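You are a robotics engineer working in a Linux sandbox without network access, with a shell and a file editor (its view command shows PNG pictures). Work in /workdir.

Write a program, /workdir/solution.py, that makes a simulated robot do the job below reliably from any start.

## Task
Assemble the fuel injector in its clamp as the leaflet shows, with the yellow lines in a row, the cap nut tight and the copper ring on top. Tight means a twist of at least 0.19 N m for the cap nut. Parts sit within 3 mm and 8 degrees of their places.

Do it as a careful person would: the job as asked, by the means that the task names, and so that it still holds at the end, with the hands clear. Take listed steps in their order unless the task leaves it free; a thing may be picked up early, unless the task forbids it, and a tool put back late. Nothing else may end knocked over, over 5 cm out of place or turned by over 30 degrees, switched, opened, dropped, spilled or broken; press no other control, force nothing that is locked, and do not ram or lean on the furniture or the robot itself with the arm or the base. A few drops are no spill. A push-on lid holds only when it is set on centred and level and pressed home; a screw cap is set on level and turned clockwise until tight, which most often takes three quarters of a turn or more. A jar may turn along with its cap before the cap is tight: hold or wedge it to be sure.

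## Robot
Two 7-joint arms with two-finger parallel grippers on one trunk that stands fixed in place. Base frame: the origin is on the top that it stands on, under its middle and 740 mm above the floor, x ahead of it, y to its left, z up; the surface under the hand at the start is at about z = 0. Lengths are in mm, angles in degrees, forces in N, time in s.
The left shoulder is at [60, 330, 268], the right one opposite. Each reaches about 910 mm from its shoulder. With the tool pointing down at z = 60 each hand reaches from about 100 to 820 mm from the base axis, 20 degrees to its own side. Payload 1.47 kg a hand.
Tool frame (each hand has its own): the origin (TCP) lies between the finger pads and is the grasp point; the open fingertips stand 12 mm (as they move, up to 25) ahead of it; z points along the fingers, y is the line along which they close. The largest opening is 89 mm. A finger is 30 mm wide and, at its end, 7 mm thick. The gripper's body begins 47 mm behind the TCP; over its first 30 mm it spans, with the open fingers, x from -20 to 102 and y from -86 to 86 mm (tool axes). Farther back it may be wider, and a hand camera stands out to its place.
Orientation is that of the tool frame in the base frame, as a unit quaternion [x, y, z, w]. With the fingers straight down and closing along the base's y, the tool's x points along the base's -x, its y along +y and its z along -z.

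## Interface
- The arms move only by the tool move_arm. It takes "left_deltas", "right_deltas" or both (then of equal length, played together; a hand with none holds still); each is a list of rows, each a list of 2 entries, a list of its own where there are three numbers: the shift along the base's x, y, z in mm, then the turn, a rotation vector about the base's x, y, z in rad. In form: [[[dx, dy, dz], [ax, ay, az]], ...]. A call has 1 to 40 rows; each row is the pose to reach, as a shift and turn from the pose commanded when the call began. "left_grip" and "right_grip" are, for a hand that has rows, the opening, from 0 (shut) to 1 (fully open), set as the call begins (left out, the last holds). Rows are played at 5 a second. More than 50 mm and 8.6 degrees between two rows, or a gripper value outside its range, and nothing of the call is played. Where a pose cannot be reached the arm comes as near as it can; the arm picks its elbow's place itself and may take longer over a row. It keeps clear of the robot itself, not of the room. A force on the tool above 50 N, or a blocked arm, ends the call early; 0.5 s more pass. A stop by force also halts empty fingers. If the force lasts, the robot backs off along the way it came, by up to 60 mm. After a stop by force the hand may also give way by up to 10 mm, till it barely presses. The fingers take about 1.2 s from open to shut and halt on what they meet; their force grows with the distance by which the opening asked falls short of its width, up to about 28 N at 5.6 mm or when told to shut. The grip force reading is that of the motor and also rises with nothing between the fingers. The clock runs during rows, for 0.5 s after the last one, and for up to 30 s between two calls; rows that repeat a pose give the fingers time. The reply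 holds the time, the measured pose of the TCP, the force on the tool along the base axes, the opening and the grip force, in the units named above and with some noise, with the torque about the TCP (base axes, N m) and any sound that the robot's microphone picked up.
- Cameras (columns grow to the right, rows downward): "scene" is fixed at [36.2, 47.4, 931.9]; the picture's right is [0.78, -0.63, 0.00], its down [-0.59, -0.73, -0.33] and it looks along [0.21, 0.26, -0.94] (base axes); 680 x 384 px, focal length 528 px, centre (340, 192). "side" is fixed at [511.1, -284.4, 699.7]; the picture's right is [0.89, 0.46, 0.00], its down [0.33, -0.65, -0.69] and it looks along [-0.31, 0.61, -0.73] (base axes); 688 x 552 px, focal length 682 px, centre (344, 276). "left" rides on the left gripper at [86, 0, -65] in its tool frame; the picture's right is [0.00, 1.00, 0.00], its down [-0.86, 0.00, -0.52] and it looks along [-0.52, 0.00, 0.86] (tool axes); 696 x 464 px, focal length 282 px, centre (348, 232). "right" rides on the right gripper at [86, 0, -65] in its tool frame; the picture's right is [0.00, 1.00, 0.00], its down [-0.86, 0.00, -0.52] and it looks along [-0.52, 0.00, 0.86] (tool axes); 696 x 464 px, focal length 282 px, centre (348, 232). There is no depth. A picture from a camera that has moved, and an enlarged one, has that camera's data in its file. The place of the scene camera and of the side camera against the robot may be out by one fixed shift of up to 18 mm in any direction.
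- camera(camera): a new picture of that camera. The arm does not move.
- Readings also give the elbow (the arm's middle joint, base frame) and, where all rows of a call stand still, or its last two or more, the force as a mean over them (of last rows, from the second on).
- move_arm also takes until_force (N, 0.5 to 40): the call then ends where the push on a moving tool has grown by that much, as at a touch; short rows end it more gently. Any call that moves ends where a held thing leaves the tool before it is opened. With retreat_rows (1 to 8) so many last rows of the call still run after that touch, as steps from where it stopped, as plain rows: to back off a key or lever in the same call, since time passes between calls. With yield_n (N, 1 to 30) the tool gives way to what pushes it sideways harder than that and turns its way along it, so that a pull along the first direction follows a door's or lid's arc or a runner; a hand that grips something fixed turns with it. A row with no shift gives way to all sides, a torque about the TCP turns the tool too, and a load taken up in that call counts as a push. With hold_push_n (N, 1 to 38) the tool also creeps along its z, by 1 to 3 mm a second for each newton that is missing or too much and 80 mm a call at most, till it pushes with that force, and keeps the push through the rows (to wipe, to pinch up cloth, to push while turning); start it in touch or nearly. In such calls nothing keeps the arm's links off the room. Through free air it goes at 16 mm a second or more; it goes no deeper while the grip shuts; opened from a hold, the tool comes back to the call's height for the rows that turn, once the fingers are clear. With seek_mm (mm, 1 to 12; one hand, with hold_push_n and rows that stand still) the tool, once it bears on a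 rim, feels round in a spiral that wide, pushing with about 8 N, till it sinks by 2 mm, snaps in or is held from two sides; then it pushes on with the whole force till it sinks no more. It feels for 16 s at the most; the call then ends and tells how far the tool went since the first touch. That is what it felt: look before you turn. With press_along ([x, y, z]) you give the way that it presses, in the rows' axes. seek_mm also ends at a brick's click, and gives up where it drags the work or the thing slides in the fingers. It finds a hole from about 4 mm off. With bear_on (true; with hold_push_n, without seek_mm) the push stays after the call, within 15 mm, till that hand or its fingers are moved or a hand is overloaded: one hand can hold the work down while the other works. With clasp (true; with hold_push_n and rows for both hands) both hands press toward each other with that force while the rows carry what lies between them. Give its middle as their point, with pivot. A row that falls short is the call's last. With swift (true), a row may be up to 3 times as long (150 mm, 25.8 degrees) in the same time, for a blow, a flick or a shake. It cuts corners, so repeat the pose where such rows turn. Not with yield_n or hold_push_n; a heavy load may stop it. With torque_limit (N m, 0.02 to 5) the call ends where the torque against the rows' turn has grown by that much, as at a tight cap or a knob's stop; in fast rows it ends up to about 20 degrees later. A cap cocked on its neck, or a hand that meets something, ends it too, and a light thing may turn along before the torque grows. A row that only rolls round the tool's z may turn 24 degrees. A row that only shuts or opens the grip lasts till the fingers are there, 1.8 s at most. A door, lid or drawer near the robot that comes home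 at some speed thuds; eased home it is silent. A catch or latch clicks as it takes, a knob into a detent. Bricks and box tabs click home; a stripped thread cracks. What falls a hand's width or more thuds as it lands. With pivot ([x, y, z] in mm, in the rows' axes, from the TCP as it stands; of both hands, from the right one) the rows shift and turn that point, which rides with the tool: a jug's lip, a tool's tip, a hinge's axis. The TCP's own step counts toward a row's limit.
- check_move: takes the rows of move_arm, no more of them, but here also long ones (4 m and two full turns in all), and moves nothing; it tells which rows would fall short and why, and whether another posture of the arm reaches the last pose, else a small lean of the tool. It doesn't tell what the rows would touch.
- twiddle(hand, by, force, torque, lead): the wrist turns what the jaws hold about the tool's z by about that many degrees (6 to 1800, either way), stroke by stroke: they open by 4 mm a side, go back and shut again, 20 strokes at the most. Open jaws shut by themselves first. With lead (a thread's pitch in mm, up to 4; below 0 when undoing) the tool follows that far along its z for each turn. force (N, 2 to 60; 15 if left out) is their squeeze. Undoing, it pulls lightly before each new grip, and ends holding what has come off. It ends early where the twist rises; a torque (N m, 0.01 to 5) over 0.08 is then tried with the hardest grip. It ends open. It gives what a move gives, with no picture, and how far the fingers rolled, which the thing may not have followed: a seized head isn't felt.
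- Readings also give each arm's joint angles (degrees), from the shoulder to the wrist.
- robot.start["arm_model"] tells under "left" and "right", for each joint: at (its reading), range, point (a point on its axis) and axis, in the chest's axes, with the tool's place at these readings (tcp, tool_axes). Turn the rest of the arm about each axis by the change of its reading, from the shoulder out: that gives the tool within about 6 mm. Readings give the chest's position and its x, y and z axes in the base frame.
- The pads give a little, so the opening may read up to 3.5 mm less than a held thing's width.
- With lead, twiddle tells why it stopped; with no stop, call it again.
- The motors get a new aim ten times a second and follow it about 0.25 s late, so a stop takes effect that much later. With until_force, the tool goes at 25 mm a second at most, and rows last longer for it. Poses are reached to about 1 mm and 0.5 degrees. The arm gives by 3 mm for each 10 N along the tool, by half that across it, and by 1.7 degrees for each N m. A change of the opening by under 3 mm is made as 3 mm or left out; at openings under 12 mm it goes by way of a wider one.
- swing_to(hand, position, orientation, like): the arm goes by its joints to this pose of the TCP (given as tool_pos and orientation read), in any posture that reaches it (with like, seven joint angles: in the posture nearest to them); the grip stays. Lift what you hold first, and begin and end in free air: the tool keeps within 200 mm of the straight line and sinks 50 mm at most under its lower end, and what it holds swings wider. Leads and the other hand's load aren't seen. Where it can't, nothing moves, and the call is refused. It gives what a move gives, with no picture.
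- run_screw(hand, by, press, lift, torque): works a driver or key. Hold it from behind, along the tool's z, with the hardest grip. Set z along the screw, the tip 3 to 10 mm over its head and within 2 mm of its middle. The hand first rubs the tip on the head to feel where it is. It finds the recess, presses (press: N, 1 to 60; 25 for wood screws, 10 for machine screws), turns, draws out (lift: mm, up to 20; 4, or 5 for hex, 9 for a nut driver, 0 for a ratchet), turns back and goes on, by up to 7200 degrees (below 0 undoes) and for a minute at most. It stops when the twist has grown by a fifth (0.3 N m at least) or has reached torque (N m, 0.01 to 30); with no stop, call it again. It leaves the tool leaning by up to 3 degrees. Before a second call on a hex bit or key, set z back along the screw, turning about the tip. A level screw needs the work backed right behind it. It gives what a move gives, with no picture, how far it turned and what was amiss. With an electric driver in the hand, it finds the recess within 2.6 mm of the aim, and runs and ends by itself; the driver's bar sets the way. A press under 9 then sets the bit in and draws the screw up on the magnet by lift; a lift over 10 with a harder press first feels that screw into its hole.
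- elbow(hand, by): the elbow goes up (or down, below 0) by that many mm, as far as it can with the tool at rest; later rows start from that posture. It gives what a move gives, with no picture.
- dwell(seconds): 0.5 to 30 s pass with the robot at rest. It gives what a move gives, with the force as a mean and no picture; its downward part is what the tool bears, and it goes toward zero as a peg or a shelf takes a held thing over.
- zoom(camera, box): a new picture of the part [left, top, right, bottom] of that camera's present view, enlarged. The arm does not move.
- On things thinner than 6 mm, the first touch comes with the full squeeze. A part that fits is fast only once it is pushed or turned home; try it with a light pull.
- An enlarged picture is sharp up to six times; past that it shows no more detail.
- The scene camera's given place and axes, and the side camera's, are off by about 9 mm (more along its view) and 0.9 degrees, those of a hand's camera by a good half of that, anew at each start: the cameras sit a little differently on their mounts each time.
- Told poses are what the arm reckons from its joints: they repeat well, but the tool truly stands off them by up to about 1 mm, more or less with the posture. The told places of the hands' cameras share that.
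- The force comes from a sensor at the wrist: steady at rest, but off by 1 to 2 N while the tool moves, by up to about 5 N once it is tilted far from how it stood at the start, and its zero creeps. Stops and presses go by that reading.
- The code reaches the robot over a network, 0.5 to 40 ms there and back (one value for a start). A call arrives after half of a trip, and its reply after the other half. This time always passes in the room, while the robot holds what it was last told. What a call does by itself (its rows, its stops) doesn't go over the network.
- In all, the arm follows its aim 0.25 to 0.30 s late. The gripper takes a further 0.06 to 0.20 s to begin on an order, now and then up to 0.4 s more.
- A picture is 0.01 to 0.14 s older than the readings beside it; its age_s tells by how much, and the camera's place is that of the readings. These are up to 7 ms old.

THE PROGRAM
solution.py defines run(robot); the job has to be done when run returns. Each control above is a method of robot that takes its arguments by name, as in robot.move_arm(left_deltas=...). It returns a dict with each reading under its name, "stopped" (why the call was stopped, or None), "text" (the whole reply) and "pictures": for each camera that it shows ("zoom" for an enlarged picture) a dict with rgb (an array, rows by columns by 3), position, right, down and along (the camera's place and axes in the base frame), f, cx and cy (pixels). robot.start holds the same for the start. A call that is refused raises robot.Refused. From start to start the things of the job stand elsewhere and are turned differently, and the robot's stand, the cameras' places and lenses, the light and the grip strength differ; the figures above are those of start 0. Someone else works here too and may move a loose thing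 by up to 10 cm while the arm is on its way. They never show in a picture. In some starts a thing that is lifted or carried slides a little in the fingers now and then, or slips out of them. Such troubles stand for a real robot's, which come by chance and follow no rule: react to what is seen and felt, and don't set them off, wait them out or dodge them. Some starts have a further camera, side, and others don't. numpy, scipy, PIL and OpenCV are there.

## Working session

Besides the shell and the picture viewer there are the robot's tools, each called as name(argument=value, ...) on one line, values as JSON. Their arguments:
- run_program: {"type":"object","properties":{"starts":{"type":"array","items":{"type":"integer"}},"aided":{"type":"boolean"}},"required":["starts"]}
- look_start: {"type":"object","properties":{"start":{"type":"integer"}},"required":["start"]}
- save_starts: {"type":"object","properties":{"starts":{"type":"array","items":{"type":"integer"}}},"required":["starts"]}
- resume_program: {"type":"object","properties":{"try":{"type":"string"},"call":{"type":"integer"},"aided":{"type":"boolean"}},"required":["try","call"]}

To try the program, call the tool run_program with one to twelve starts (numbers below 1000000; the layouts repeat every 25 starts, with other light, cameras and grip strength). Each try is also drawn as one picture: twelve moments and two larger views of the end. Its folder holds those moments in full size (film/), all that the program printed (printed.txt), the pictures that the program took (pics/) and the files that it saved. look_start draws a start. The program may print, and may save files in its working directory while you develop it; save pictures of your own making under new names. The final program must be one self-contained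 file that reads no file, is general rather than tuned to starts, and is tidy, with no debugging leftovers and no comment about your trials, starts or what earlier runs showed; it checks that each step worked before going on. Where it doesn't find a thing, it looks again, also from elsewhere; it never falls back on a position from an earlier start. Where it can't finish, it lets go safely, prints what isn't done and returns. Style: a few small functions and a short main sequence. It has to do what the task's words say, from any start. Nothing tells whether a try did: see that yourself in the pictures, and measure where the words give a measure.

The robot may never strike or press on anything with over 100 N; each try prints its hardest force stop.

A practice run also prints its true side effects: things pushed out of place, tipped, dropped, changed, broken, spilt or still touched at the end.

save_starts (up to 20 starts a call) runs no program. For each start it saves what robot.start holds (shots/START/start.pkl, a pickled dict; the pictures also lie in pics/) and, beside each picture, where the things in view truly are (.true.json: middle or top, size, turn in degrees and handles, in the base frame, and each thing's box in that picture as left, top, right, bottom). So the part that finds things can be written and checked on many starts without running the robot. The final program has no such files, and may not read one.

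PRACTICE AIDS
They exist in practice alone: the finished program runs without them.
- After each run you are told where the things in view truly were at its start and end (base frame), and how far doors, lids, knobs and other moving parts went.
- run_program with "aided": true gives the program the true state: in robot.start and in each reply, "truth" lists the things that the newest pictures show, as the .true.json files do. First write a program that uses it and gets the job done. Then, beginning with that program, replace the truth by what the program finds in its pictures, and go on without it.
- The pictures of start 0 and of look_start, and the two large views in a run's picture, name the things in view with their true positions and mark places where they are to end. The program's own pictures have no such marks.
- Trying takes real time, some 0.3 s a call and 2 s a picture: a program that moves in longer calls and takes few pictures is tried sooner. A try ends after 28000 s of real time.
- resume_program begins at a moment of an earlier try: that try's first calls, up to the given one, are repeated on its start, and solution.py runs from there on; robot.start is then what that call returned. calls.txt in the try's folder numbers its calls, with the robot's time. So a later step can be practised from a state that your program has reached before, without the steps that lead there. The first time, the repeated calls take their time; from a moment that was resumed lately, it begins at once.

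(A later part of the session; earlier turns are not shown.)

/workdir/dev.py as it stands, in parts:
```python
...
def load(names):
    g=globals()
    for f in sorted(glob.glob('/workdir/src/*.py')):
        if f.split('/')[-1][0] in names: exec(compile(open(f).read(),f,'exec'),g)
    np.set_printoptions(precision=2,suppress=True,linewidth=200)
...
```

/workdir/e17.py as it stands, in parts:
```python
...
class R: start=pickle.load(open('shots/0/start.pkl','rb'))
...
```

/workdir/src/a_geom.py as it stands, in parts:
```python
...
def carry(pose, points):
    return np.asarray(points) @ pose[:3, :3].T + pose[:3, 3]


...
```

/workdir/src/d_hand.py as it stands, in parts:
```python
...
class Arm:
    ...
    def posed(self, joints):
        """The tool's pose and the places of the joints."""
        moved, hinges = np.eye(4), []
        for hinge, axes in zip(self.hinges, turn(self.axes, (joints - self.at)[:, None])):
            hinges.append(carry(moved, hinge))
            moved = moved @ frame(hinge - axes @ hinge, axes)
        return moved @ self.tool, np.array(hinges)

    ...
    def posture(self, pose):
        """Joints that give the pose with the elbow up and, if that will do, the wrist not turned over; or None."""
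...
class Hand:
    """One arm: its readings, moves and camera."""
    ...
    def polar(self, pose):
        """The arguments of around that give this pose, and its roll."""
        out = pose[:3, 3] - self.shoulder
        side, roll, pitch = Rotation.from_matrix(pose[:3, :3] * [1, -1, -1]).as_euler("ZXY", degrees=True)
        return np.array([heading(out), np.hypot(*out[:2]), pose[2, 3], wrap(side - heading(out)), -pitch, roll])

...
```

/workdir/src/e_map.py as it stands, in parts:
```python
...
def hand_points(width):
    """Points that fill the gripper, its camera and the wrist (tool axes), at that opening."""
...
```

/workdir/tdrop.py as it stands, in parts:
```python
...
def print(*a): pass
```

run_program(starts=[104,106,112,115,118,124], aided=true)

```text
start 104: the program ran to its end; ended at 2754 s after 1600 calls; force stops 0; side effects: none; picture: runs/042_start104/film.png
truly, at the start (base frame, mm): spacer sleeve middle [425.0, 382.0, 7.0], turned 126.0 degrees; spring middle [320.0, 246.0, 26.0], turned -55.0 degrees; thrust piece middle [126.0, 65.0, 10.0], turned -81.0 degrees; dowel pin middle [285.0, 375.0, 19.0], turned -82.0 degrees; dowel pin middle [292.0, 325.0, 19.0], turned -82.0 degrees; stop disc middle [397.0, 60.0, 6.0], turned -76.0 degrees; nozzle needle middle [278.0, 424.0, 31.0], turned -82.0 degrees; nozzle middle [197.0, 149.0, 30.0], turned 139.0 degrees; copper ring middle [229.0, -4.0, 18.0], turned -129.0 degrees; cap nut middle [400.0, -143.0, 22.0], turned -144.0 degrees; injector leaflet middle [580.0, 130.0, 133.0], turned -100.0 degrees; parts holder middle [313.0, 379.0, 14.0], turned -82.0 degrees; ring peg middle [229.0, -4.0, 11.0], turned -129.0 degrees
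truly, at the end (base frame, mm): spring middle [312.0, 188.0, 73.0], turned 11.0 degrees; thrust piece middle [182.0, 121.0, 8.0], turned 177.0 degrees; dowel pin middle [309.0, 201.0, 105.0], turned -159.0 degrees; dowel pin middle [300.0, 244.0, 25.0], turned -63.0 degrees; stop disc middle [312.0, 189.0, 106.0], turned -96.0 degrees; nozzle needle middle [313.0, 189.0, 127.0], turned -84.0 degrees; nozzle middle [313.0, 189.0, 142.0], turned -96.0 degrees; copper ring middle [313.0, 189.0, 144.0], turned -82.0 degrees; cap nut middle [313.0, 189.0, 112.0], turned -80.0 degrees; parts holder middle [312.0, 379.0, 14.0], turned -82.0 degrees; injector leaflet middle [590.0, 132.0, 133.0], turned -97.0 degrees; new disc middle [269.0, -355.0, 37.0], turned -96.0 degrees; ring peg middle [229.0, -4.0, 11.0], turned -129.0 degrees; corroded disc middle [398.0, -272.0, 37.0], turned -96.0 degrees; valve leaflet middle [534.0, -557.0, 133.0], turned -96.0 degrees; valve bonnet middle [292.0, -221.0, 23.0], turned -96.0 degrees

start 106: the program ran to its end; ended at 2440 s after 1494 calls; force stops 0; side effects: pressed on green bench with the arm or base; picture: runs/042_start106/film.png
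truly, at the start (base frame, mm): spacer sleeve middle [244.0, 161.0, 7.0], turned 31.0 degrees; spring middle [414.0, 65.0, 16.0], turned 9.0 degrees; thrust piece middle [338.0, 451.0, 10.0], turned 170.0 degrees; dowel pin middle [384.0, 354.0, 19.0], turned -104.0 degrees; dowel pin middle [372.0, 305.0, 19.0], turned -104.0 degrees; stop disc middle [289.0, 37.0, 6.0], turned -31.0 degrees; nozzle needle middle [396.0, 402.0, 31.0], turned -104.0 degrees; nozzle middle [175.0, 299.0, 30.0], turned 112.0 degrees; copper ring middle [113.0, 22.0, 18.0], turned -97.0 degrees; cap nut middle [440.0, 198.0, 22.0], turned -6.0 degrees; parts holder middle [411.0, 347.0, 14.0], turned -104.0 degrees; injector leaflet middle [595.0, 225.0, 133.0], turned -96.0 degrees
truly, at the end (base frame, mm): spacer sleeve middle [309.0, 164.0, 51.0], turned -179.0 degrees; spring middle [309.0, 163.0, 73.0], turned 10.0 degrees; thrust piece middle [309.0, 163.0, 90.0], turned -10.0 degrees; dowel pin middle [303.0, 153.0, 105.0], turned -119.0 degrees; stop disc middle [309.0, 164.0, 106.0], turned -99.0 degrees; nozzle needle middle [310.0, 164.0, 127.0], turned -148.0 degrees; nozzle middle [-71.0, 172.0, 30.0], turned 110.0 degrees; copper ring middle [310.0, 163.0, 144.0], turned -9.0 degrees; cap nut middle [309.0, 163.0, 112.0], turned 122.0 degrees; new disc middle [233.0, -376.0, 37.0], turned -99.0 degrees; parts holder middle [411.0, 347.0, 14.0], turned -104.0 degrees; injector leaflet middle [595.0, 225.0, 133.0], turned -96.0 degrees; corroded disc middle [367.0, -301.0, 37.0], turned -99.0 degrees; ring peg middle [113.0, 22.0, 11.0], turned -97.0 degrees; valve leaflet middle [486.0, -594.0, 133.0], turned -99.0 degrees; valve bonnet middle [264.0, -245.0, 23.0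], turned -99.0 degrees

start 112: the program ran to its end; ended at 4869 s after 2671 calls; force stops 0; side effects: fi seal on the floor; picture: runs/042_start112/film.png
truly, at the start (base frame, mm): spacer sleeve middle [367.0, 394.0, 7.0], turned 70.0 degrees; spring middle [385.0, 221.0, 16.0], turned 122.0 degrees; thrust piece middle [165.0, 197.0, 10.0], turned -102.0 degrees; dowel pin middle [193.0, 348.0, 19.0], turned -75.0 degrees; dowel pin middle [206.0, 299.0, 19.0], turned -75.0 degrees; stop disc middle [420.0, 274.0, 6.0], turned 117.0 degrees; nozzle middle [455.0, 127.0, 30.0], turned 166.0 degrees; copper ring middle [362.0, -25.0, 18.0], turned -122.0 degrees; cap nut middle [194.0, 17.0, 22.0], turned -162.0 degrees; ring peg middle [362.0, -25.0, 11.0], turned -122.0 degrees; injector leaflet middle [605.0, 166.0, 133.0], turned -86.0 degrees; parts holder middle [220.0, 355.0, 14.0], turned -75.0 degrees; valve bonnet middle [369.0, -188.0, 23.0], turned -85.0 degrees; corroded disc middle [482.0, -219.0, 37.0], turned -85.0 degrees
truly, at the end (base frame, mm): spacer sleeve middle [315.0, 220.0, 51.0], turned -17.0 degrees; spring middle [354.0, 217.0, 18.0], turned -171.0 degrees; thrust piece middle [233.0, 269.0, 7.0], turned 73.0 degrees; dowel pin middle [284.0, 281.0, 2.0], turned -93.0 degrees; dowel pin middle [482.0, 137.0, 2.0], turned 142.0 degrees; stop disc middle [315.0, 219.0, 106.0], turned -84.0 degrees; nozzle needle middle [143.0, 346.0, 4.0], turned 131.0 degrees; nozzle middle [315.0, 219.0, 142.0], turned -86.0 degrees; copper ring middle [-1057.0, -804.0, -738.0], turned 122.0 degrees; cap nut middle [315.0, 219.0, 112.0], turned -106.0 degrees; new disc middle [370.0, -324.0, 37.0], turned -85.0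 degrees; valve bonnet middle [369.0, -188.0, 23.0], turned -85.0 degrees; ring peg middle [362.0, -25.0, 11.0], turned -122.0 degrees; corroded disc middle [482.0, -219.0, 37.0], turned -85.0 degrees; valve leaflet middle [667.0, -475.0, 133.0], turned -85.0 degrees

start 115: the program ran to its end; ended at 4138 s after 2359 calls; force stops 0; side effects: none; picture: runs/042_start115/film.png
truly, at the start (base frame, mm): spacer sleeve middle [415.0, 521.0, 7.0], turned 171.0 degrees; spring middle [307.0, 500.0, 16.0], turned 15.0 degrees; thrust piece middle [473.0, 137.0, 10.0], turned 91.0 degrees; dowel pin middle [447.0, 458.0, 19.0], turned -96.0 degrees; dowel pin middle [442.0, 408.0, 19.0], turned -96.0 degrees; stop disc middle [215.0, 338.0, 6.0], turned -161.0 degrees; nozzle needle middle [452.0, 507.0, 31.0], turned -96.0 degrees; nozzle middle [218.0, 239.0, 30.0], turned 109.0 degrees; copper ring middle [311.0, 130.0, 18.0], turned -76.0 degrees; cap nut middle [446.0, 201.0, 22.0], turned -167.0 degrees; parts holder middle [475.0, 455.0, 14.0], turned -96.0 degrees; ring peg middle [311.0, 130.0, 11.0], turned -76.0 degrees; valve bonnet middle [343.0, -149.0, 23.0], turned -97.0 degrees; injector leaflet middle [630.0, 206.0, 133.0], turned -92.0 degrees; corroded disc middle [447.0, -202.0, 37.0], turned -97.0 degrees
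truly, at the end (base frame, mm): spacer sleeve middle [372.0, 261.0, 51.0], turned 103.0 degrees; spring middle [372.0, 260.0, 73.0], turned -32.0 degrees; thrust piece middle [372.0, 260.0, 90.0], turned 1.0 degrees; dowel pin middle [369.0, 272.0, 105.0], turned -83.0 degrees; dowel pin middle [366.0, 249.0, 105.0], turned 126.0 degrees; stop disc middle [372.0, 260.0, 106.0], turned -97.0 degrees; nozzle needle middle [372.0, 260.0, 127.0], turned -172.0 degrees; nozzle middle [372.0, 260.0, 142.0], turned -98.0 degrees; copper ring middle [371.0, 260.0, 132.0], turned 22.0 degrees; cap nut middle [515.0, 245.0, 22.0], turned -9.0 degrees; new disc middle [317.0, -282.0, 37.0], turned -97.0 degrees; valve leaflet middle [578.0, -490.0, 133.0], turned -97.0 degrees; valve bonnet middle [343.0, -149.0, 23.0], turned -97.0 degrees; corroded disc middle [447.0, -202.0, 37.0], turned -97.0 degrees; scrap tray middle [282.0, -661.0, 15.0], turned -97.0 degrees

start 118: the program ran to its end; ended at 2684 s after 1646 calls; force stops 0; side effects: none; picture: runs/042_start118/film.png
truly, at the start (base frame, mm): spacer sleeve middle [372.0, 284.0, 7.0], turned 57.0 degrees; spring middle [419.0, 454.0, 16.0], turned 28.0 degrees; thrust piece middle [423.0, 164.0, 10.0], turned 11.0 degrees; dowel pin middle [193.0, 510.0, 19.0], turned -116.0 degrees; dowel pin middle [171.0, 465.0, 19.0], turned -116.0 degrees; stop disc middle [435.0, 313.0, 6.0], turned -19.0 degrees; nozzle needle middle [215.0, 555.0, 31.0], turned -116.0 degrees; nozzle middle [195.0, 355.0, 30.0], turned -6.0 degrees; copper ring middle [238.0, 161.0, 18.0], turned -109.0 degrees; cap nut middle [191.0, 246.0, 22.0], turned 60.0 degrees; injector leaflet middle [575.0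, 215.0, 133.0], turned -93.0 degrees; ring peg middle [238.0, 161.0, 11.0], turned -109.0 degrees; valve bonnet middle [287.0, -82.0, 23.0], turned -95.0 degrees; corroded disc middle [393.0, -131.0, 37.0], turned -95.0 degrees; parts holder middle [218.0, 498.0, 14.0], turned -116.0 degrees
truly, at the end (base frame, mm): spacer sleeve middle [302.0, 329.0, 51.0], turned 73.0 degrees; spring middle [303.0, 329.0, 73.0], turned 7.0 degrees; thrust piece middle [303.0, 329.0, 90.0], turned 167.0 degrees; dowel pin middle [202.0, 492.0, 18.0], turned 39.0 degrees; stop disc middle [302.0, 328.0, 106.0], turned -95.0 degrees; nozzle needle middle [303.0, 328.0, 127.0], turned -179.0 degrees; nozzle middle [303.0, 329.0, 142.0], turned -97.0 degrees; copper ring middle [303.0, 328.0, 144.0], turned 92.0 degrees; cap nut middle [303.0, 328.0, 112.0], turned -131.0 degrees; ring peg middle [238.0, 161.0, 11.0], turned -109.0 degrees; parts holder middle [219.0, 499.0, 14.0], turned -116.0 degrees; valve leaflet middle [532.0, -415.0, 133.0], turned -95.0 degrees; injector leaflet middle [575.0, 215.0, 133.0], turned -93.0 degrees; new disc middle [265.0, -215.0, 37.0], turned -95.0 degrees; scrap tray middle [242.0, -595.0, 15.0], turned -95.0 degrees; corroded disc middle [393.0, -131.0, 37.0], turned -95.0 degrees

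start 124: the program ran to its end; ended at 4372 s after 2515 calls; force stops 1, the hardest at 61 N; side effects: none; picture: runs/042_start124/film.png
truly, at the start (base frame, mm): spacer sleeve middle [414.0, 276.0, 7.0], turned -1.0 degrees; spring middle [343.0, 432.0, 16.0], turned 37.0 degrees; thrust piece middle [389.0, 442.0, 10.0], turned -45.0 degrees; dowel pin middle [219.0, 501.0, 19.0], turned -78.0 degrees; dowel pin middle [229.0, 452.0, 19.0], turned -78.0 degrees; stop disc middle [160.0, 301.0, 6.0], turned 139.0 degrees; nozzle needle middle [209.0, 550.0, 31.0], turned -78.0 degrees; nozzle middle [161.0, 414.0, 30.0], turned 118.0 degrees; copper ring middle [372.0, 184.0, 18.0], turned -72.0 degrees; cap nut middle [136.0, 212.0, 22.0], turned 9.0 degrees; corroded disc middle [475.0, -89.0, 37.0], turned -82.0 degrees; valve bonnet middle [360.0, -65.0, 23.0], turned -82.0 degrees; ring peg middle [372.0, 184.0, 11.0], turned -72.0 degrees; new disc middle [370.0, -200.0, 37.0], turned -82.0 degrees; parts holder middle [246.0, 506.0, 14.0], turned -78.0 degrees; injector leaflet middle [530.0, 384.0, 133.0], turned -81.0 degrees
truly, at the end (base frame, mm): spacer sleeve middle [283.0, 338.0, 51.0], turned 6.0 degrees; spring middle [282.0, 338.0, 73.0], turned 160.0 degrees; thrust piece middle [417.0, 428.0, 8.0], turned -170.0 degrees; stop disc middle [283.0, 338.0, 106.0], turned -82.0 degrees; nozzle needle middle [282.0, 338.0, 127.0], turned 173.0 degrees; nozzle middle [218.0, 411.0, 13.0], turned 100.0 degrees; copper ring middle [286.0, 331.0, 150.0], turned 113.0 degrees; cap nut middle [282.0, 338.0, 118.0], turned -161.0 degrees; new disc middle [370.0, -200.0, 37.0], turned -82.0 degrees; valve bonnet middle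 [360.0, -65.0, 23.0], turned -82.0 degrees; scrap tray middle [434.0, -575.0, 15.0], turned -82.0 degrees; corroded disc middle [475.0, -89.0, 37.0], turned -82.0 degrees
```

```bash
cd /workdir; ./dr 104 106 112 115 118 124 | python -c "
import sys,re,itertools
for l in sys.stdin:
    l=l.rstrip()
    if not l: continue
    if '!' not in l and 'True' in l: print('ok',end=' '); continue
    p=re.split(r' (?=!|=>|RELAID)',l); print(' '.join(k.strip()+('x%d'%n if n>1 else '') for k,g in itertools.groupby(x.strip() for x in p) for n in [len(list(g))]))"
```

```text
== 104
ok ok thrust piece  T182 121 8 t90 y177 !cannot get at itx6 => False
dowel pin  T285 375 19 t0 y-82;300 244 25 t1 y-63 !not foundx6 => False
ok ok ok ok ok ok == 106
 !no longer where spacer sleeve  T241 293 8 t90 y55 => True
ok ok ok dowel pin  T377 308 18 t90 y-151;303 153 105 t180 y-119 !nothing was felt where it should be => True
ok ok nozzle  T-71 172 30 t0 y110 !the camera could not be brought therex2 !its yellow line was not seen !the camera could not be brought therex3 => False
ok ok == 112
ok spring  T354 217 18 t90 y-171 !cannot get at it !the camera could not be brought there !cannot get at it !the camera could not be brought there !cannot get at it !the camera could not be brought there => False
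thrust piece  T221 263 8 t90 y119 !cannot get at itx6 => False
dowel pin  T193 348 19 t0 y-75;207 254 2 t90 y-143 !cannot get at it !met something on the way downx3 !it slipped out of !not found => False
dowel pin  T284 281 2 t90 y-93;482 137 2 t90 y142 !cannot get at itx6 => False
ok nozzle needle  T143 346 4 t90 y131 !cannot get at itx6 => False
nozzle  T481 -51 30 t0 y-9 !it slipped out of !the camera could not be brought there RELAID T408 529 30 t0 y-91 => True
ok copper ring  T339 127 2 t180 y91 !it slipped out ofx2 !not foundx4 => False
== 115
ok ok ok dowel pin  T447 458 19 t0 y-96;424 348 2 t90 y1 !cannot get at it RELAID T447 458 19 t0 y-96;230 564 2 t90 y-36 !not found => True
ok ok nozzle needle  T386 302 36 t0 y-87 !not found !not held properly !not foundx3 => True
nozzle  T325 252 40 t0 y112 !it would not go inx3 !it slipped out of => True
cap nut  T515 245 22 t90 y-9 !cannot get at itx6 => False
copper ring  T341 184 2 t0 y-64 !it does not show in its seat !not foundx3 !cannot get at it !not found => False
== 118
ok ok ok ok dowel pin  T199 489 18 t90 y-139 !it would not go in !not found !it would not go in !cannot get at it !it slipped out of !not found => False
ok ok ok cap nut  T307 120 22 t90 y33 !it slipped out of => True
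ok == 124
ok spring  T275 443 24 t90 y18 !no longer where !the arm did not get there => True
thrust piece  T417 428 8 t90 y-170 !cannot get at itx6 => False
dowel pin  T219 501 19 t0 y-78;255 387 25 t1 y-45 !it slipped out of => True
dowel pin  T250 418 15 t0 y-81;280 325 105 t2 y-143 !it slipped out of !cannot get at it => True
ok ok nozzle  T220 410 14 t106 y99 !cannot get at itx6 => False
cap nut  T343 89 22 t90 y-119 !the arm met something on its way !the camera could not be brought therex5 => False
copper ring  T338 259 2 t180 y3 !it would not go inx2 !it slipped out ofx3 !not found => False
```

```bash
cd /workdir; ./lg 135 106 | sed -n '/^locate nozzle \[/,$p' | head -16; echo; ./lg 135 124 | sed -n '/^DROP cap nut/,$p' | head -18
```

```text
locate nozzle [175.9 298.8 30. ] 1.0 [1.06 0.2 0.15] T175 299 30 t0 y112
 hover 0.6 [-0.7 -0. ] [-15.6 120.9 51.1 -51.4 -27. 0. ] [114.3 -27. 0. ] 24.7
 gripped 17.7 [-0.2 -0. 0.1 0. 0.2 -0. ] [0.3 0.2 -0.8] 947
 SOUND 953 thud thud
DROP nozzle [239.2 235. 193.8] T-71 172 30 t0 y110
TROUBLE nozzle test drop [-28. 202.5 194. -39.2 -27. -0. ] 22.8 T-71 172 30 t0 y110 955
 set 0.13 [ 1.2 -0.3 5.5] [-0. 0.] T-71 172 30 t0 y110 965
 REFUSED 991 [-104. 317. 164. -75. 0. 0.] [104. -26. 0. 153. 0. 53. -75.] [ 88. -25. 2. 147. 1. 53. -58.]
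 SHORT 992 [-45.9 30.5 -22. 2.8 -0.5 -19.8] [-104. 317. 164. -75. 0. 0.] [ 92. -25. 3. 149. 2. 53. -65.] 0 0] [0 1 0] [0 0 1]]|hardest 
 REFUSED 996 [-104. 317. 164. -75. 0. 0.] [104. -26. 0. 153. 0. 53. -75.] [ 88. -30. 2. 151. 1. 59. -58.]
 SHORT 997 [-69.9 3.4 -25.9 -0.2 -0. -28.9] [-104. 317. 164. -75. 0. 0.] [ 89. -29. 2. 151. 1. 59. -60.] 0 0] [0 1 0] [0 0 1]]|hardest 
 REFUSED 1000 [-94. 311. 192. -57. 0. -0.] [ 94. -30. 0. 150. 0. 59. -57.] [ 63. -42. 2. 144. 1. 78. -2.]
 SHORT 1001 [-9.7 -1.2 -4.9 -0. 0.2 -5.2] [-94. 311. 192. -57. 0. -0.] [ 90. -30. 3. 150. 2. 60. -55.] 0 0] [0 1 0] [0 0 1]]|hardest pr
 REFUSED 1001 [-99. 314. 181. 1. -0. 0.] [ 98. -28. 1. 151. 1. 57. 1.] [ 90. -30. 3. 150. 2. 60. -55.]
 SHORT 1002 [-15.3 0.2 -7.9 -0.1 0.1 22. ] [-99. 314. 181. 1. -0. 0.] [ 85. -29. 10. 150. 6. 59. -28.] 0 0] [0 1 0] [0 0 1]]|hardest pr
 REFUSED 1004 [-104. 317. 167. 45. -0. 0.] [104. -26. 0. 152. 0. 54. 45.] [ 64. -42. 1. 144. 1. 78. -1.]

DROP cap nut [220.7 284.5 164.5] T343 89 22 t90 y-119
TROUBLE cap nut test drop [-15.9 166.5 164.4 -65. -36. -0.1] 48.6 T343 89 22 t90 y-119 1665
 set 0.26 [ 0.5 -0.4 -0. ] [0. 0.] T343 89 22 t90 y-119 1675
locate cap nut [342.7 89.4 21.8] 0.0 [1.01 0.87 0.78] T343 89 22 t90 y-119
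 hover 0.54 [ 0.6 -0.3] [-40.8 359.6 29.8 11.7 36. 0. ] [ 5.9 -54. 0. ] 20.1
 gripped 43.8 [ 0.2 0. 0.1 -0. 0.2 -0. ] [0.3 -0.6 1.4] 1715
 REFUSED 1718 [-41. 381. 93. 21. 2. -16.] [ 28. -6. 8. 150. 30. 33. -8.] [ 53. -7. 9. 173. 47. -24. -16.]
 SLID 1722 cap nut [ 2.3 0. -0.5] tilt 2 z 230.2
 entry [283. 337.5 198.4] T285 338 197 t2 y-160 1727
 peck [-0.5 -0.1 3. ] T284 338 120 t3 y-160
 peck [-1. -0.4 2.7] T283 338 119 t0 y-160
 peck [ 1. -0.9 11.7] T285 337 128 t4 y-160
 peck [0.1 0.1 3.1] T284 338 119 t4 y-161
 SLID 1737 cap nut [-0.4 -0.3 1.9] tilt 0 z 132.1
 peck [-0.6 -0.1 2.1] T282 338 118 t0 y-160
 SLID 1739 cap nut [ 0.9 0.3 -0.5] tilt 3 z 142.5
 peck [ 1.5 -1. 12.5] T285 337 128 t3 y-161
 SLID 1741 cap nut [-0.3 -0.3 0.9] tilt -1 z 132.8
```

```bash
cd /workdir && for s in 106 124 99 91 112; do grep -o "|hardest.*\|| hardest.*" $(ls -d runs/*_start$s | tail -1)/log.txt | uniq -c | cut -c1-150; echo; done; ./lg 135 124 | sed -n '/^DROP cap nut/,$p' | sed -n '19,40p' | grep -v "peck\|SLID"; ./lg 120 106 | sed '/^locate nozzle \[/,$d' | grep "hover\|REFUSED\|SHORT\|POSTURE\|NOROUTE" | awk '!/hover/ || $NF>25'
```

```text
     30 |hardest press of base, trunk or arm so far: 57 N|stops so far: 12
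      1 | hardest press of base, trunk or arm so far: 57 N | stops so far: 12 | fingers rolled: 1100.0 | strokes: 7
      1 | hardest press of base, trunk or arm so far: 57 N | stops so far: 12 | fingers rolled: 309.0 | strokes: 4 | stopped: the twist at the wrist r





 STOP 1748 move_arm stopped in row 3 left hand: the force on the tool passed its limit at 61 N the readings are from after the stop; th
TROUBLE cap nut the arm met something on its way [ 2.1 225.8 152.1 5.8 -53.2 -0.1] 43.0 T282 338 118 t0 y-161 1748
 set 0.96 [-0.3 0.2 2. ] [0.2 0.2] T282 338 118 t0 y-161 1759
 REFUSED 1782 [-96. 354. 155. -57. 1. 1.] [ 96. -17. 0. 148. 0. 49. -57.] [ 52. -21. 1. 128. 0. 53. -0.]
 SHORT 1783 [-23.3 12.4 -13.4 1.7 -0.3 -8.9] [-96. 354. 155. -57. 1. 1.] [ 79. -18. 13. 146. 5. 49. -56.] 0 267.8]|chest axes: [[1 0 0]
 REFUSED 1785 [-96. 345. 154. -57. 0. -0.] [ 96. -18. 0. 148. 0. 50. -57.] [ 51. -42. 1. 144. 1. 78. -1.]
 SHORT 1786 [-9.1 -0.5 -5.2 -0.1 -0. -3.9] [-96. 345. 154. -57. 0. -0.] [ 83. -20. 11. 148. 5. 51. -58.] 0 267.8]|chest axes: [[1 0 0] 
 REFUSED 1789 [-96. 345. 154. -57. 0. -0.] [ 96. -18. 0. 148. 0. 50. -57.] [ 63. -42. 2. 144. 1. 78. -1.]
 SHORT 1790 [-12.5 -1.7 -8.9 0.3 -0. -5.8] [-96. 345. 154. -57. 0. -0.] [ 89. -20. 5. 148. 2. 52. -55.] 0 267.8]|chest axes: [[1 0 0] [
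 REFUSED 1790 [-96. 345. 178. 2. 0. -0.] [ 93. -21. 2. 146. 1. 54. 1.] [ 89. -20. 5. 148. 2. 52. -55.]
 SHORT 1791 [-11.1 -1.8 14.2 0.1 0.1 53. ] [-96. 345. 178. 2. 0. -0.] [ 89. -20. 5. 148. 2. 52. -55.] 0 267.8]|chest axes: [[1 0 0] [0 
 REFUSED 1793 [-95. 343. 158. 54. -0. -0.] [ 95. -19. 0. 148. 0. 51. 54.] [ 63. -42. 2. 144. 1. 78. -1.]
 REFUSED 1794 [-98. 347. 144. 60. 0. -0.] [ 98. -17. 0. 149. 0. 48. 60.] [140. -26. -44. 148. -22. 54. 72.]
 SHORT 1795 [-19.5 -1.9 -13.8 -0.1 -0.2 2.4] [-98. 347. 144. 60. 0. -0.] [140. -26. -44. 148. -22. 54. 72.] 0 267.8]|chest axes: [[1 0 
 REFUSED 1798 [-95. 343. 158. 54. -0. -0.] [ 95. -19. 0. 148. 0. 51. 54.] [ 63. -42. 1. 144. 1. 78. -1.]
 hover 0.07 [0.3 0.1] [ -44. 243.4 29.5 -136. -0. 0. ] [-5.3 -0. 0. ] 27.12
 hover 0.74 [ 0.2 -0.3] [-13.4 199.5 27.9 -21.8 -9. 0. ] [57.8 81. 0. ] 38.2
 hover 0.59 [0.1 0. ] [ 12.4 267.1 26.8 89.2 -0. 0. ] [-68.8 90. -0. ] 39.27
 hover 0.56 [-0.3 -0.8] [-16.2 298.4 25.3 47.4 0. 0. ] [-30.8 -90. 0. ] 55.74
 SHORT 484 [-1.2 3. -0.1 0.3 0.1 0.1] [-38. 320. 114. -31. -90. -0.] [ 52. 53. 1. 87. -21. 128. -12.] 0 -230]|chest posi
 SHORT 485 [ 0.9 -3.1 0.2 -0.3 0. 0.1] [-39. 323. 151. -31. -90. 0.] [ 52. 48. 2. 89. -21. 131. -13.] 0 -240]|chest posi
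 hover 0.84 [ 1.2 -1. ] [ -6. 323.8 41.3 -55.6 -0. 0. ] [-56. 90. 0.] 39.72
 REFUSED 586 [ -7. 453. 135. -57. 26. 32.] [ -8. -1. -1. 157. -50. -21. -27.] [ 9. -13. -3. 157. -1. 36. -55.]
 hover 0.84 [-0.6 -0.6] [-54.9 466.1 25.3 -26.5 -0. 0. ] [-71.5 90. -0. ] 53.03
```

```bash
cd /workdir && python - <<'E'
from e17 import *
np.set_printoptions(precision=0)
R.start=pickle.load(open('shots/6/start.pkl','rb')); h=Hand(R,'left')
for j in ([52,53,1,87,-21,128,-12],[9,-13,-3,157,-1,36,-55]):
    t,H=h.arm.posed(np.array(j,float)); print(t[:3,3],[x for x in H[3:]],carry(t,hand_points(5))[:,2].min())
E
./lg 150 106 | grep -A12 "\-30.8 -90"; ./lg 150 106 | grep -A9 "\[-56. 90. 0.\]";  ./lg 150 106 | grep -A7 "\[-71.5 90"
```

```text
[317. 132. 114.] [array([223., 120., 402.]), array([ 390., -104.,  190.]), array([ 390., -104.,  190.]), array([371.,  -8., 115.])] 6.564063840271629
[383. 295.  87.] [array([ 46., 335., 565.]), array([308., 304., 334.]), array([308., 304., 334.]), array([383., 295., 237.])] 61.903903401104046
 hover 0.56 [-0.3 -0.8] [-16.2 298.4 25.3 47.4 0. 0. ] [-30.8 -90. 0. ] 55.74
 gripped 4.8 [ 0.3 0. 0.1 -0. -0. 0. ] [0.1 0.5 0.2] 463
 entry [303.3 152.4 119.6] T384 354 19 t0 y-104;303 153 121 t180 y-120 473
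 peck [-0.1 -0.3 0.1] T384 354 19 t0 y-104;303 153 112 t180 y-119
 SLID 482 dowel pin [-4.8 0.2 3.6] tilt 1 z 114.5
 press 8 [ 1.2 -3. -3.1] [ 6.9 -7.1 11.1] T384 354 19 t0 y-104;303 153 105 t179 y-119
 SHORT 484 [-1.2 3. -0.1 0.3 0.1 0.1] [-38. 320. 114. -31. -90. -0.] [ 52. 53. 1. 87. -21. 128. -12.] 0 -230]|chest position: [0.1 0.1 268]|chest axes
 SHORT 485 [ 0.9 -3.1 0.2 -0.3 0. 0.1] [-39. 323. 151. -31. -90. 0.] [ 52. 48. 2. 89. -21. 131. -13.] 0 -240]|chest position: [0.1 0.1 268]|chest axes
 touch [-0.1 -0.1 -1.5] [0.1 0.4 1] -0.0
 excess -0.0
 set 1.57 [-0.1 0.5 0. ] [0.1 0. ] T384 354 19 t0 y-104;303 153 105 t180 y-119 500
RESULT dowel pin True
locate dowel pin [383.7 353.8 19.2] 1.0 [1.23] T384 354 19 t0 y-104;303 153 105 t180 y-119
 hover 0.84 [ 1.2 -1. ] [ -6. 323.8 41.3 -55.6 -0. 0. ] [-56. 90. 0.] 39.72
 gripped 4.8 [-0.4 0. -0.1 -0. 0.1 -0. ] [0.1 0.3 0.7] 583
 REFUSED 586 [ -7. 453. 135. -57. 26. 32.] [ -8. -1. -1. 157. -50. -21. -27.] [ 9. -13. -3. 157. -1. 36. -55.]
 entry [307. 176. 119.7] T307 176 121 t0 y-102;303 153 105 t180 y-119 592
 peck [-0.7 -0.3 0.8] T307 175 113 t0 y-102;303 153 105 t180 y-119
 STOP 595 move_arm stopped in row 1 left hand: the arm was blocked forearm on something outside; the commanded pose is now the measured one
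 STOP 597 move_arm stopped in row 1 left hand: the arm was blocked forearm on something outside; the commanded pose is now the measured one
 STOP 599 move_arm stopped in row 1 left hand: the arm was blocked forearm on something outside; the commanded pose is now the measured one
 STOP 601 move_arm stopped in row 1 left hand: the arm was blocked forearm on something outside; the commanded pose is now the measured one
 STOP 603 move_arm stopped in row 1 left hand: the arm was blocked forearm on something outside; the commanded pose is now the measured one
 hover 0.84 [-0.6 -0.6] [-54.9 466.1 25.3 -26.5 -0. 0. ] [-71.5 90. -0. ] 53.03
 gripped 4.8 [-0.2 -0. 0.2 -0. -0.1 -0. ] [0.1 0.2 0.5] 685
 entry [306.8 175.9 120.2] T307 176 121 t0 y-173;303 153 105 t180 y-119 696
 peck [ 0.1 -0. -0.2] T307 176 112 t0 y-174;303 153 105 t180 y-119
 SLID 704 dowel pin [ 2.5 -0.2 -0.1] tilt 1 z 116.6
 press 7 [-0.4 0.9 -1.1] [-0.2 1.5 21.7] T307 177 105 t2 y-176;303 153 105 t180 y-119
 touch [ 0.4 -0.1 -1.6] [0 0.1 1.2] -0.0
 excess -0.1
```

```bash
cd /workdir && python - <<'E'
from e17 import *
np.set_printoptions(precision=0)
R.start=pickle.load(open('shots/6/start.pkl','rb')); h=Hand(R,'left')
for f in sorted(glob.glob('runs/042_start106/k*held.pkl')):
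    k=pickle.load(open(f,'rb'))
    if k['tool'][2,2]>-0.5:
        j=h.arm.posture(k['tool']); print(k['part'],h.polar(k['tool']),j,*h.arm.posed(j)[1][[3,4,6]])
E
./lg 150 106 | grep -A22 "\[-56. 90. 0.\]" | tail -12 | cut -c1-140
```

```text
0 [-37. 289. 128.  58.  81.  -0.] [ 88.   6.  -0. 160. -70.  86. 167.] [ 62. 248. 554.] [ 68.  91. 240.] [152. 104. 152.]
2 [-30. 292. 132. -69.  90.  -0.] [ -19.   20.    0.  148.   62.   96. -170.] [202. 380. 525.] [340. 429. 205.] [337. 331. 131.]
3 [-38. 321. 134. -31. -90.   0.] [ 54.  50.  -0.  89. -21. 129. -13.] [214. 122. 415.] [ 382. -106.  208.] [364.  -9. 134.]
4 [-28. 278. 134. -56.  90.   0.] [ -59.   16.   30.  160.   64.   86. -171.] [146. 424. 537.] [268. 443. 208.] [289. 348. 134.]
4 [-28. 283. 134. -71.  90.   0.] [ -23.   20.    0.  148.   59.   97. -169.] [196. 387. 526.] [335. 444. 209.] [334. 346. 134.]
 STOP 607 move_arm stopped in row 1 left hand: the arm was blocked forearm on something outside; the commanded pose is now the measured one
 STOP 609 move_arm stopped in row 1 left hand: the arm was blocked forearm on something outside; the commanded pose is now the measured one
 STOP 610 move_arm stopped in row 1 left hand: the arm was blocked forearm on something outside; the commanded pose is now the measured one
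 STOP 612 move_arm stopped in row 1 left hand: the arm was blocked forearm on something outside; the commanded pose is now the measured one
 STOP 614 move_arm stopped in row 1 left hand: the arm was blocked forearm on something outside; the commanded pose is now the measured one
 STOP 616 move_arm stopped in row 1 left hand: the arm was blocked forearm on something outside; the commanded pose is now the measured one
 press 23 [-1.6 0.3 9.2] [-1.5 2.2 4.3] T305 176 114 t1 y-104;303 153 105 t180 y-119
 SOUND 619 thud
TROUBLE dowel pin nothing was felt where it should be [-31.9 290.7 137.1 -0. 0.1 0. ] 0.0 T325 -38 2 t90 y-171;303 153 105 t180 y-119 627
 set 0.53 [-0.1 -0.1 -3.7] [0. 0.] T325 -38 2 t90 y-171;303 153 105 t180 y-119 637
locate dowel pin [394. 346.9 19.2] 1.0 [0.17] T325 -38 2 t90 y-171;303 153 105 t180 y-119
locate dowel pin [325.8 -37. 2.5] 0.0 [0.84 0.83 0.69] T325 -38 2 t90 y-171;303 153 105 t180 y-119
```

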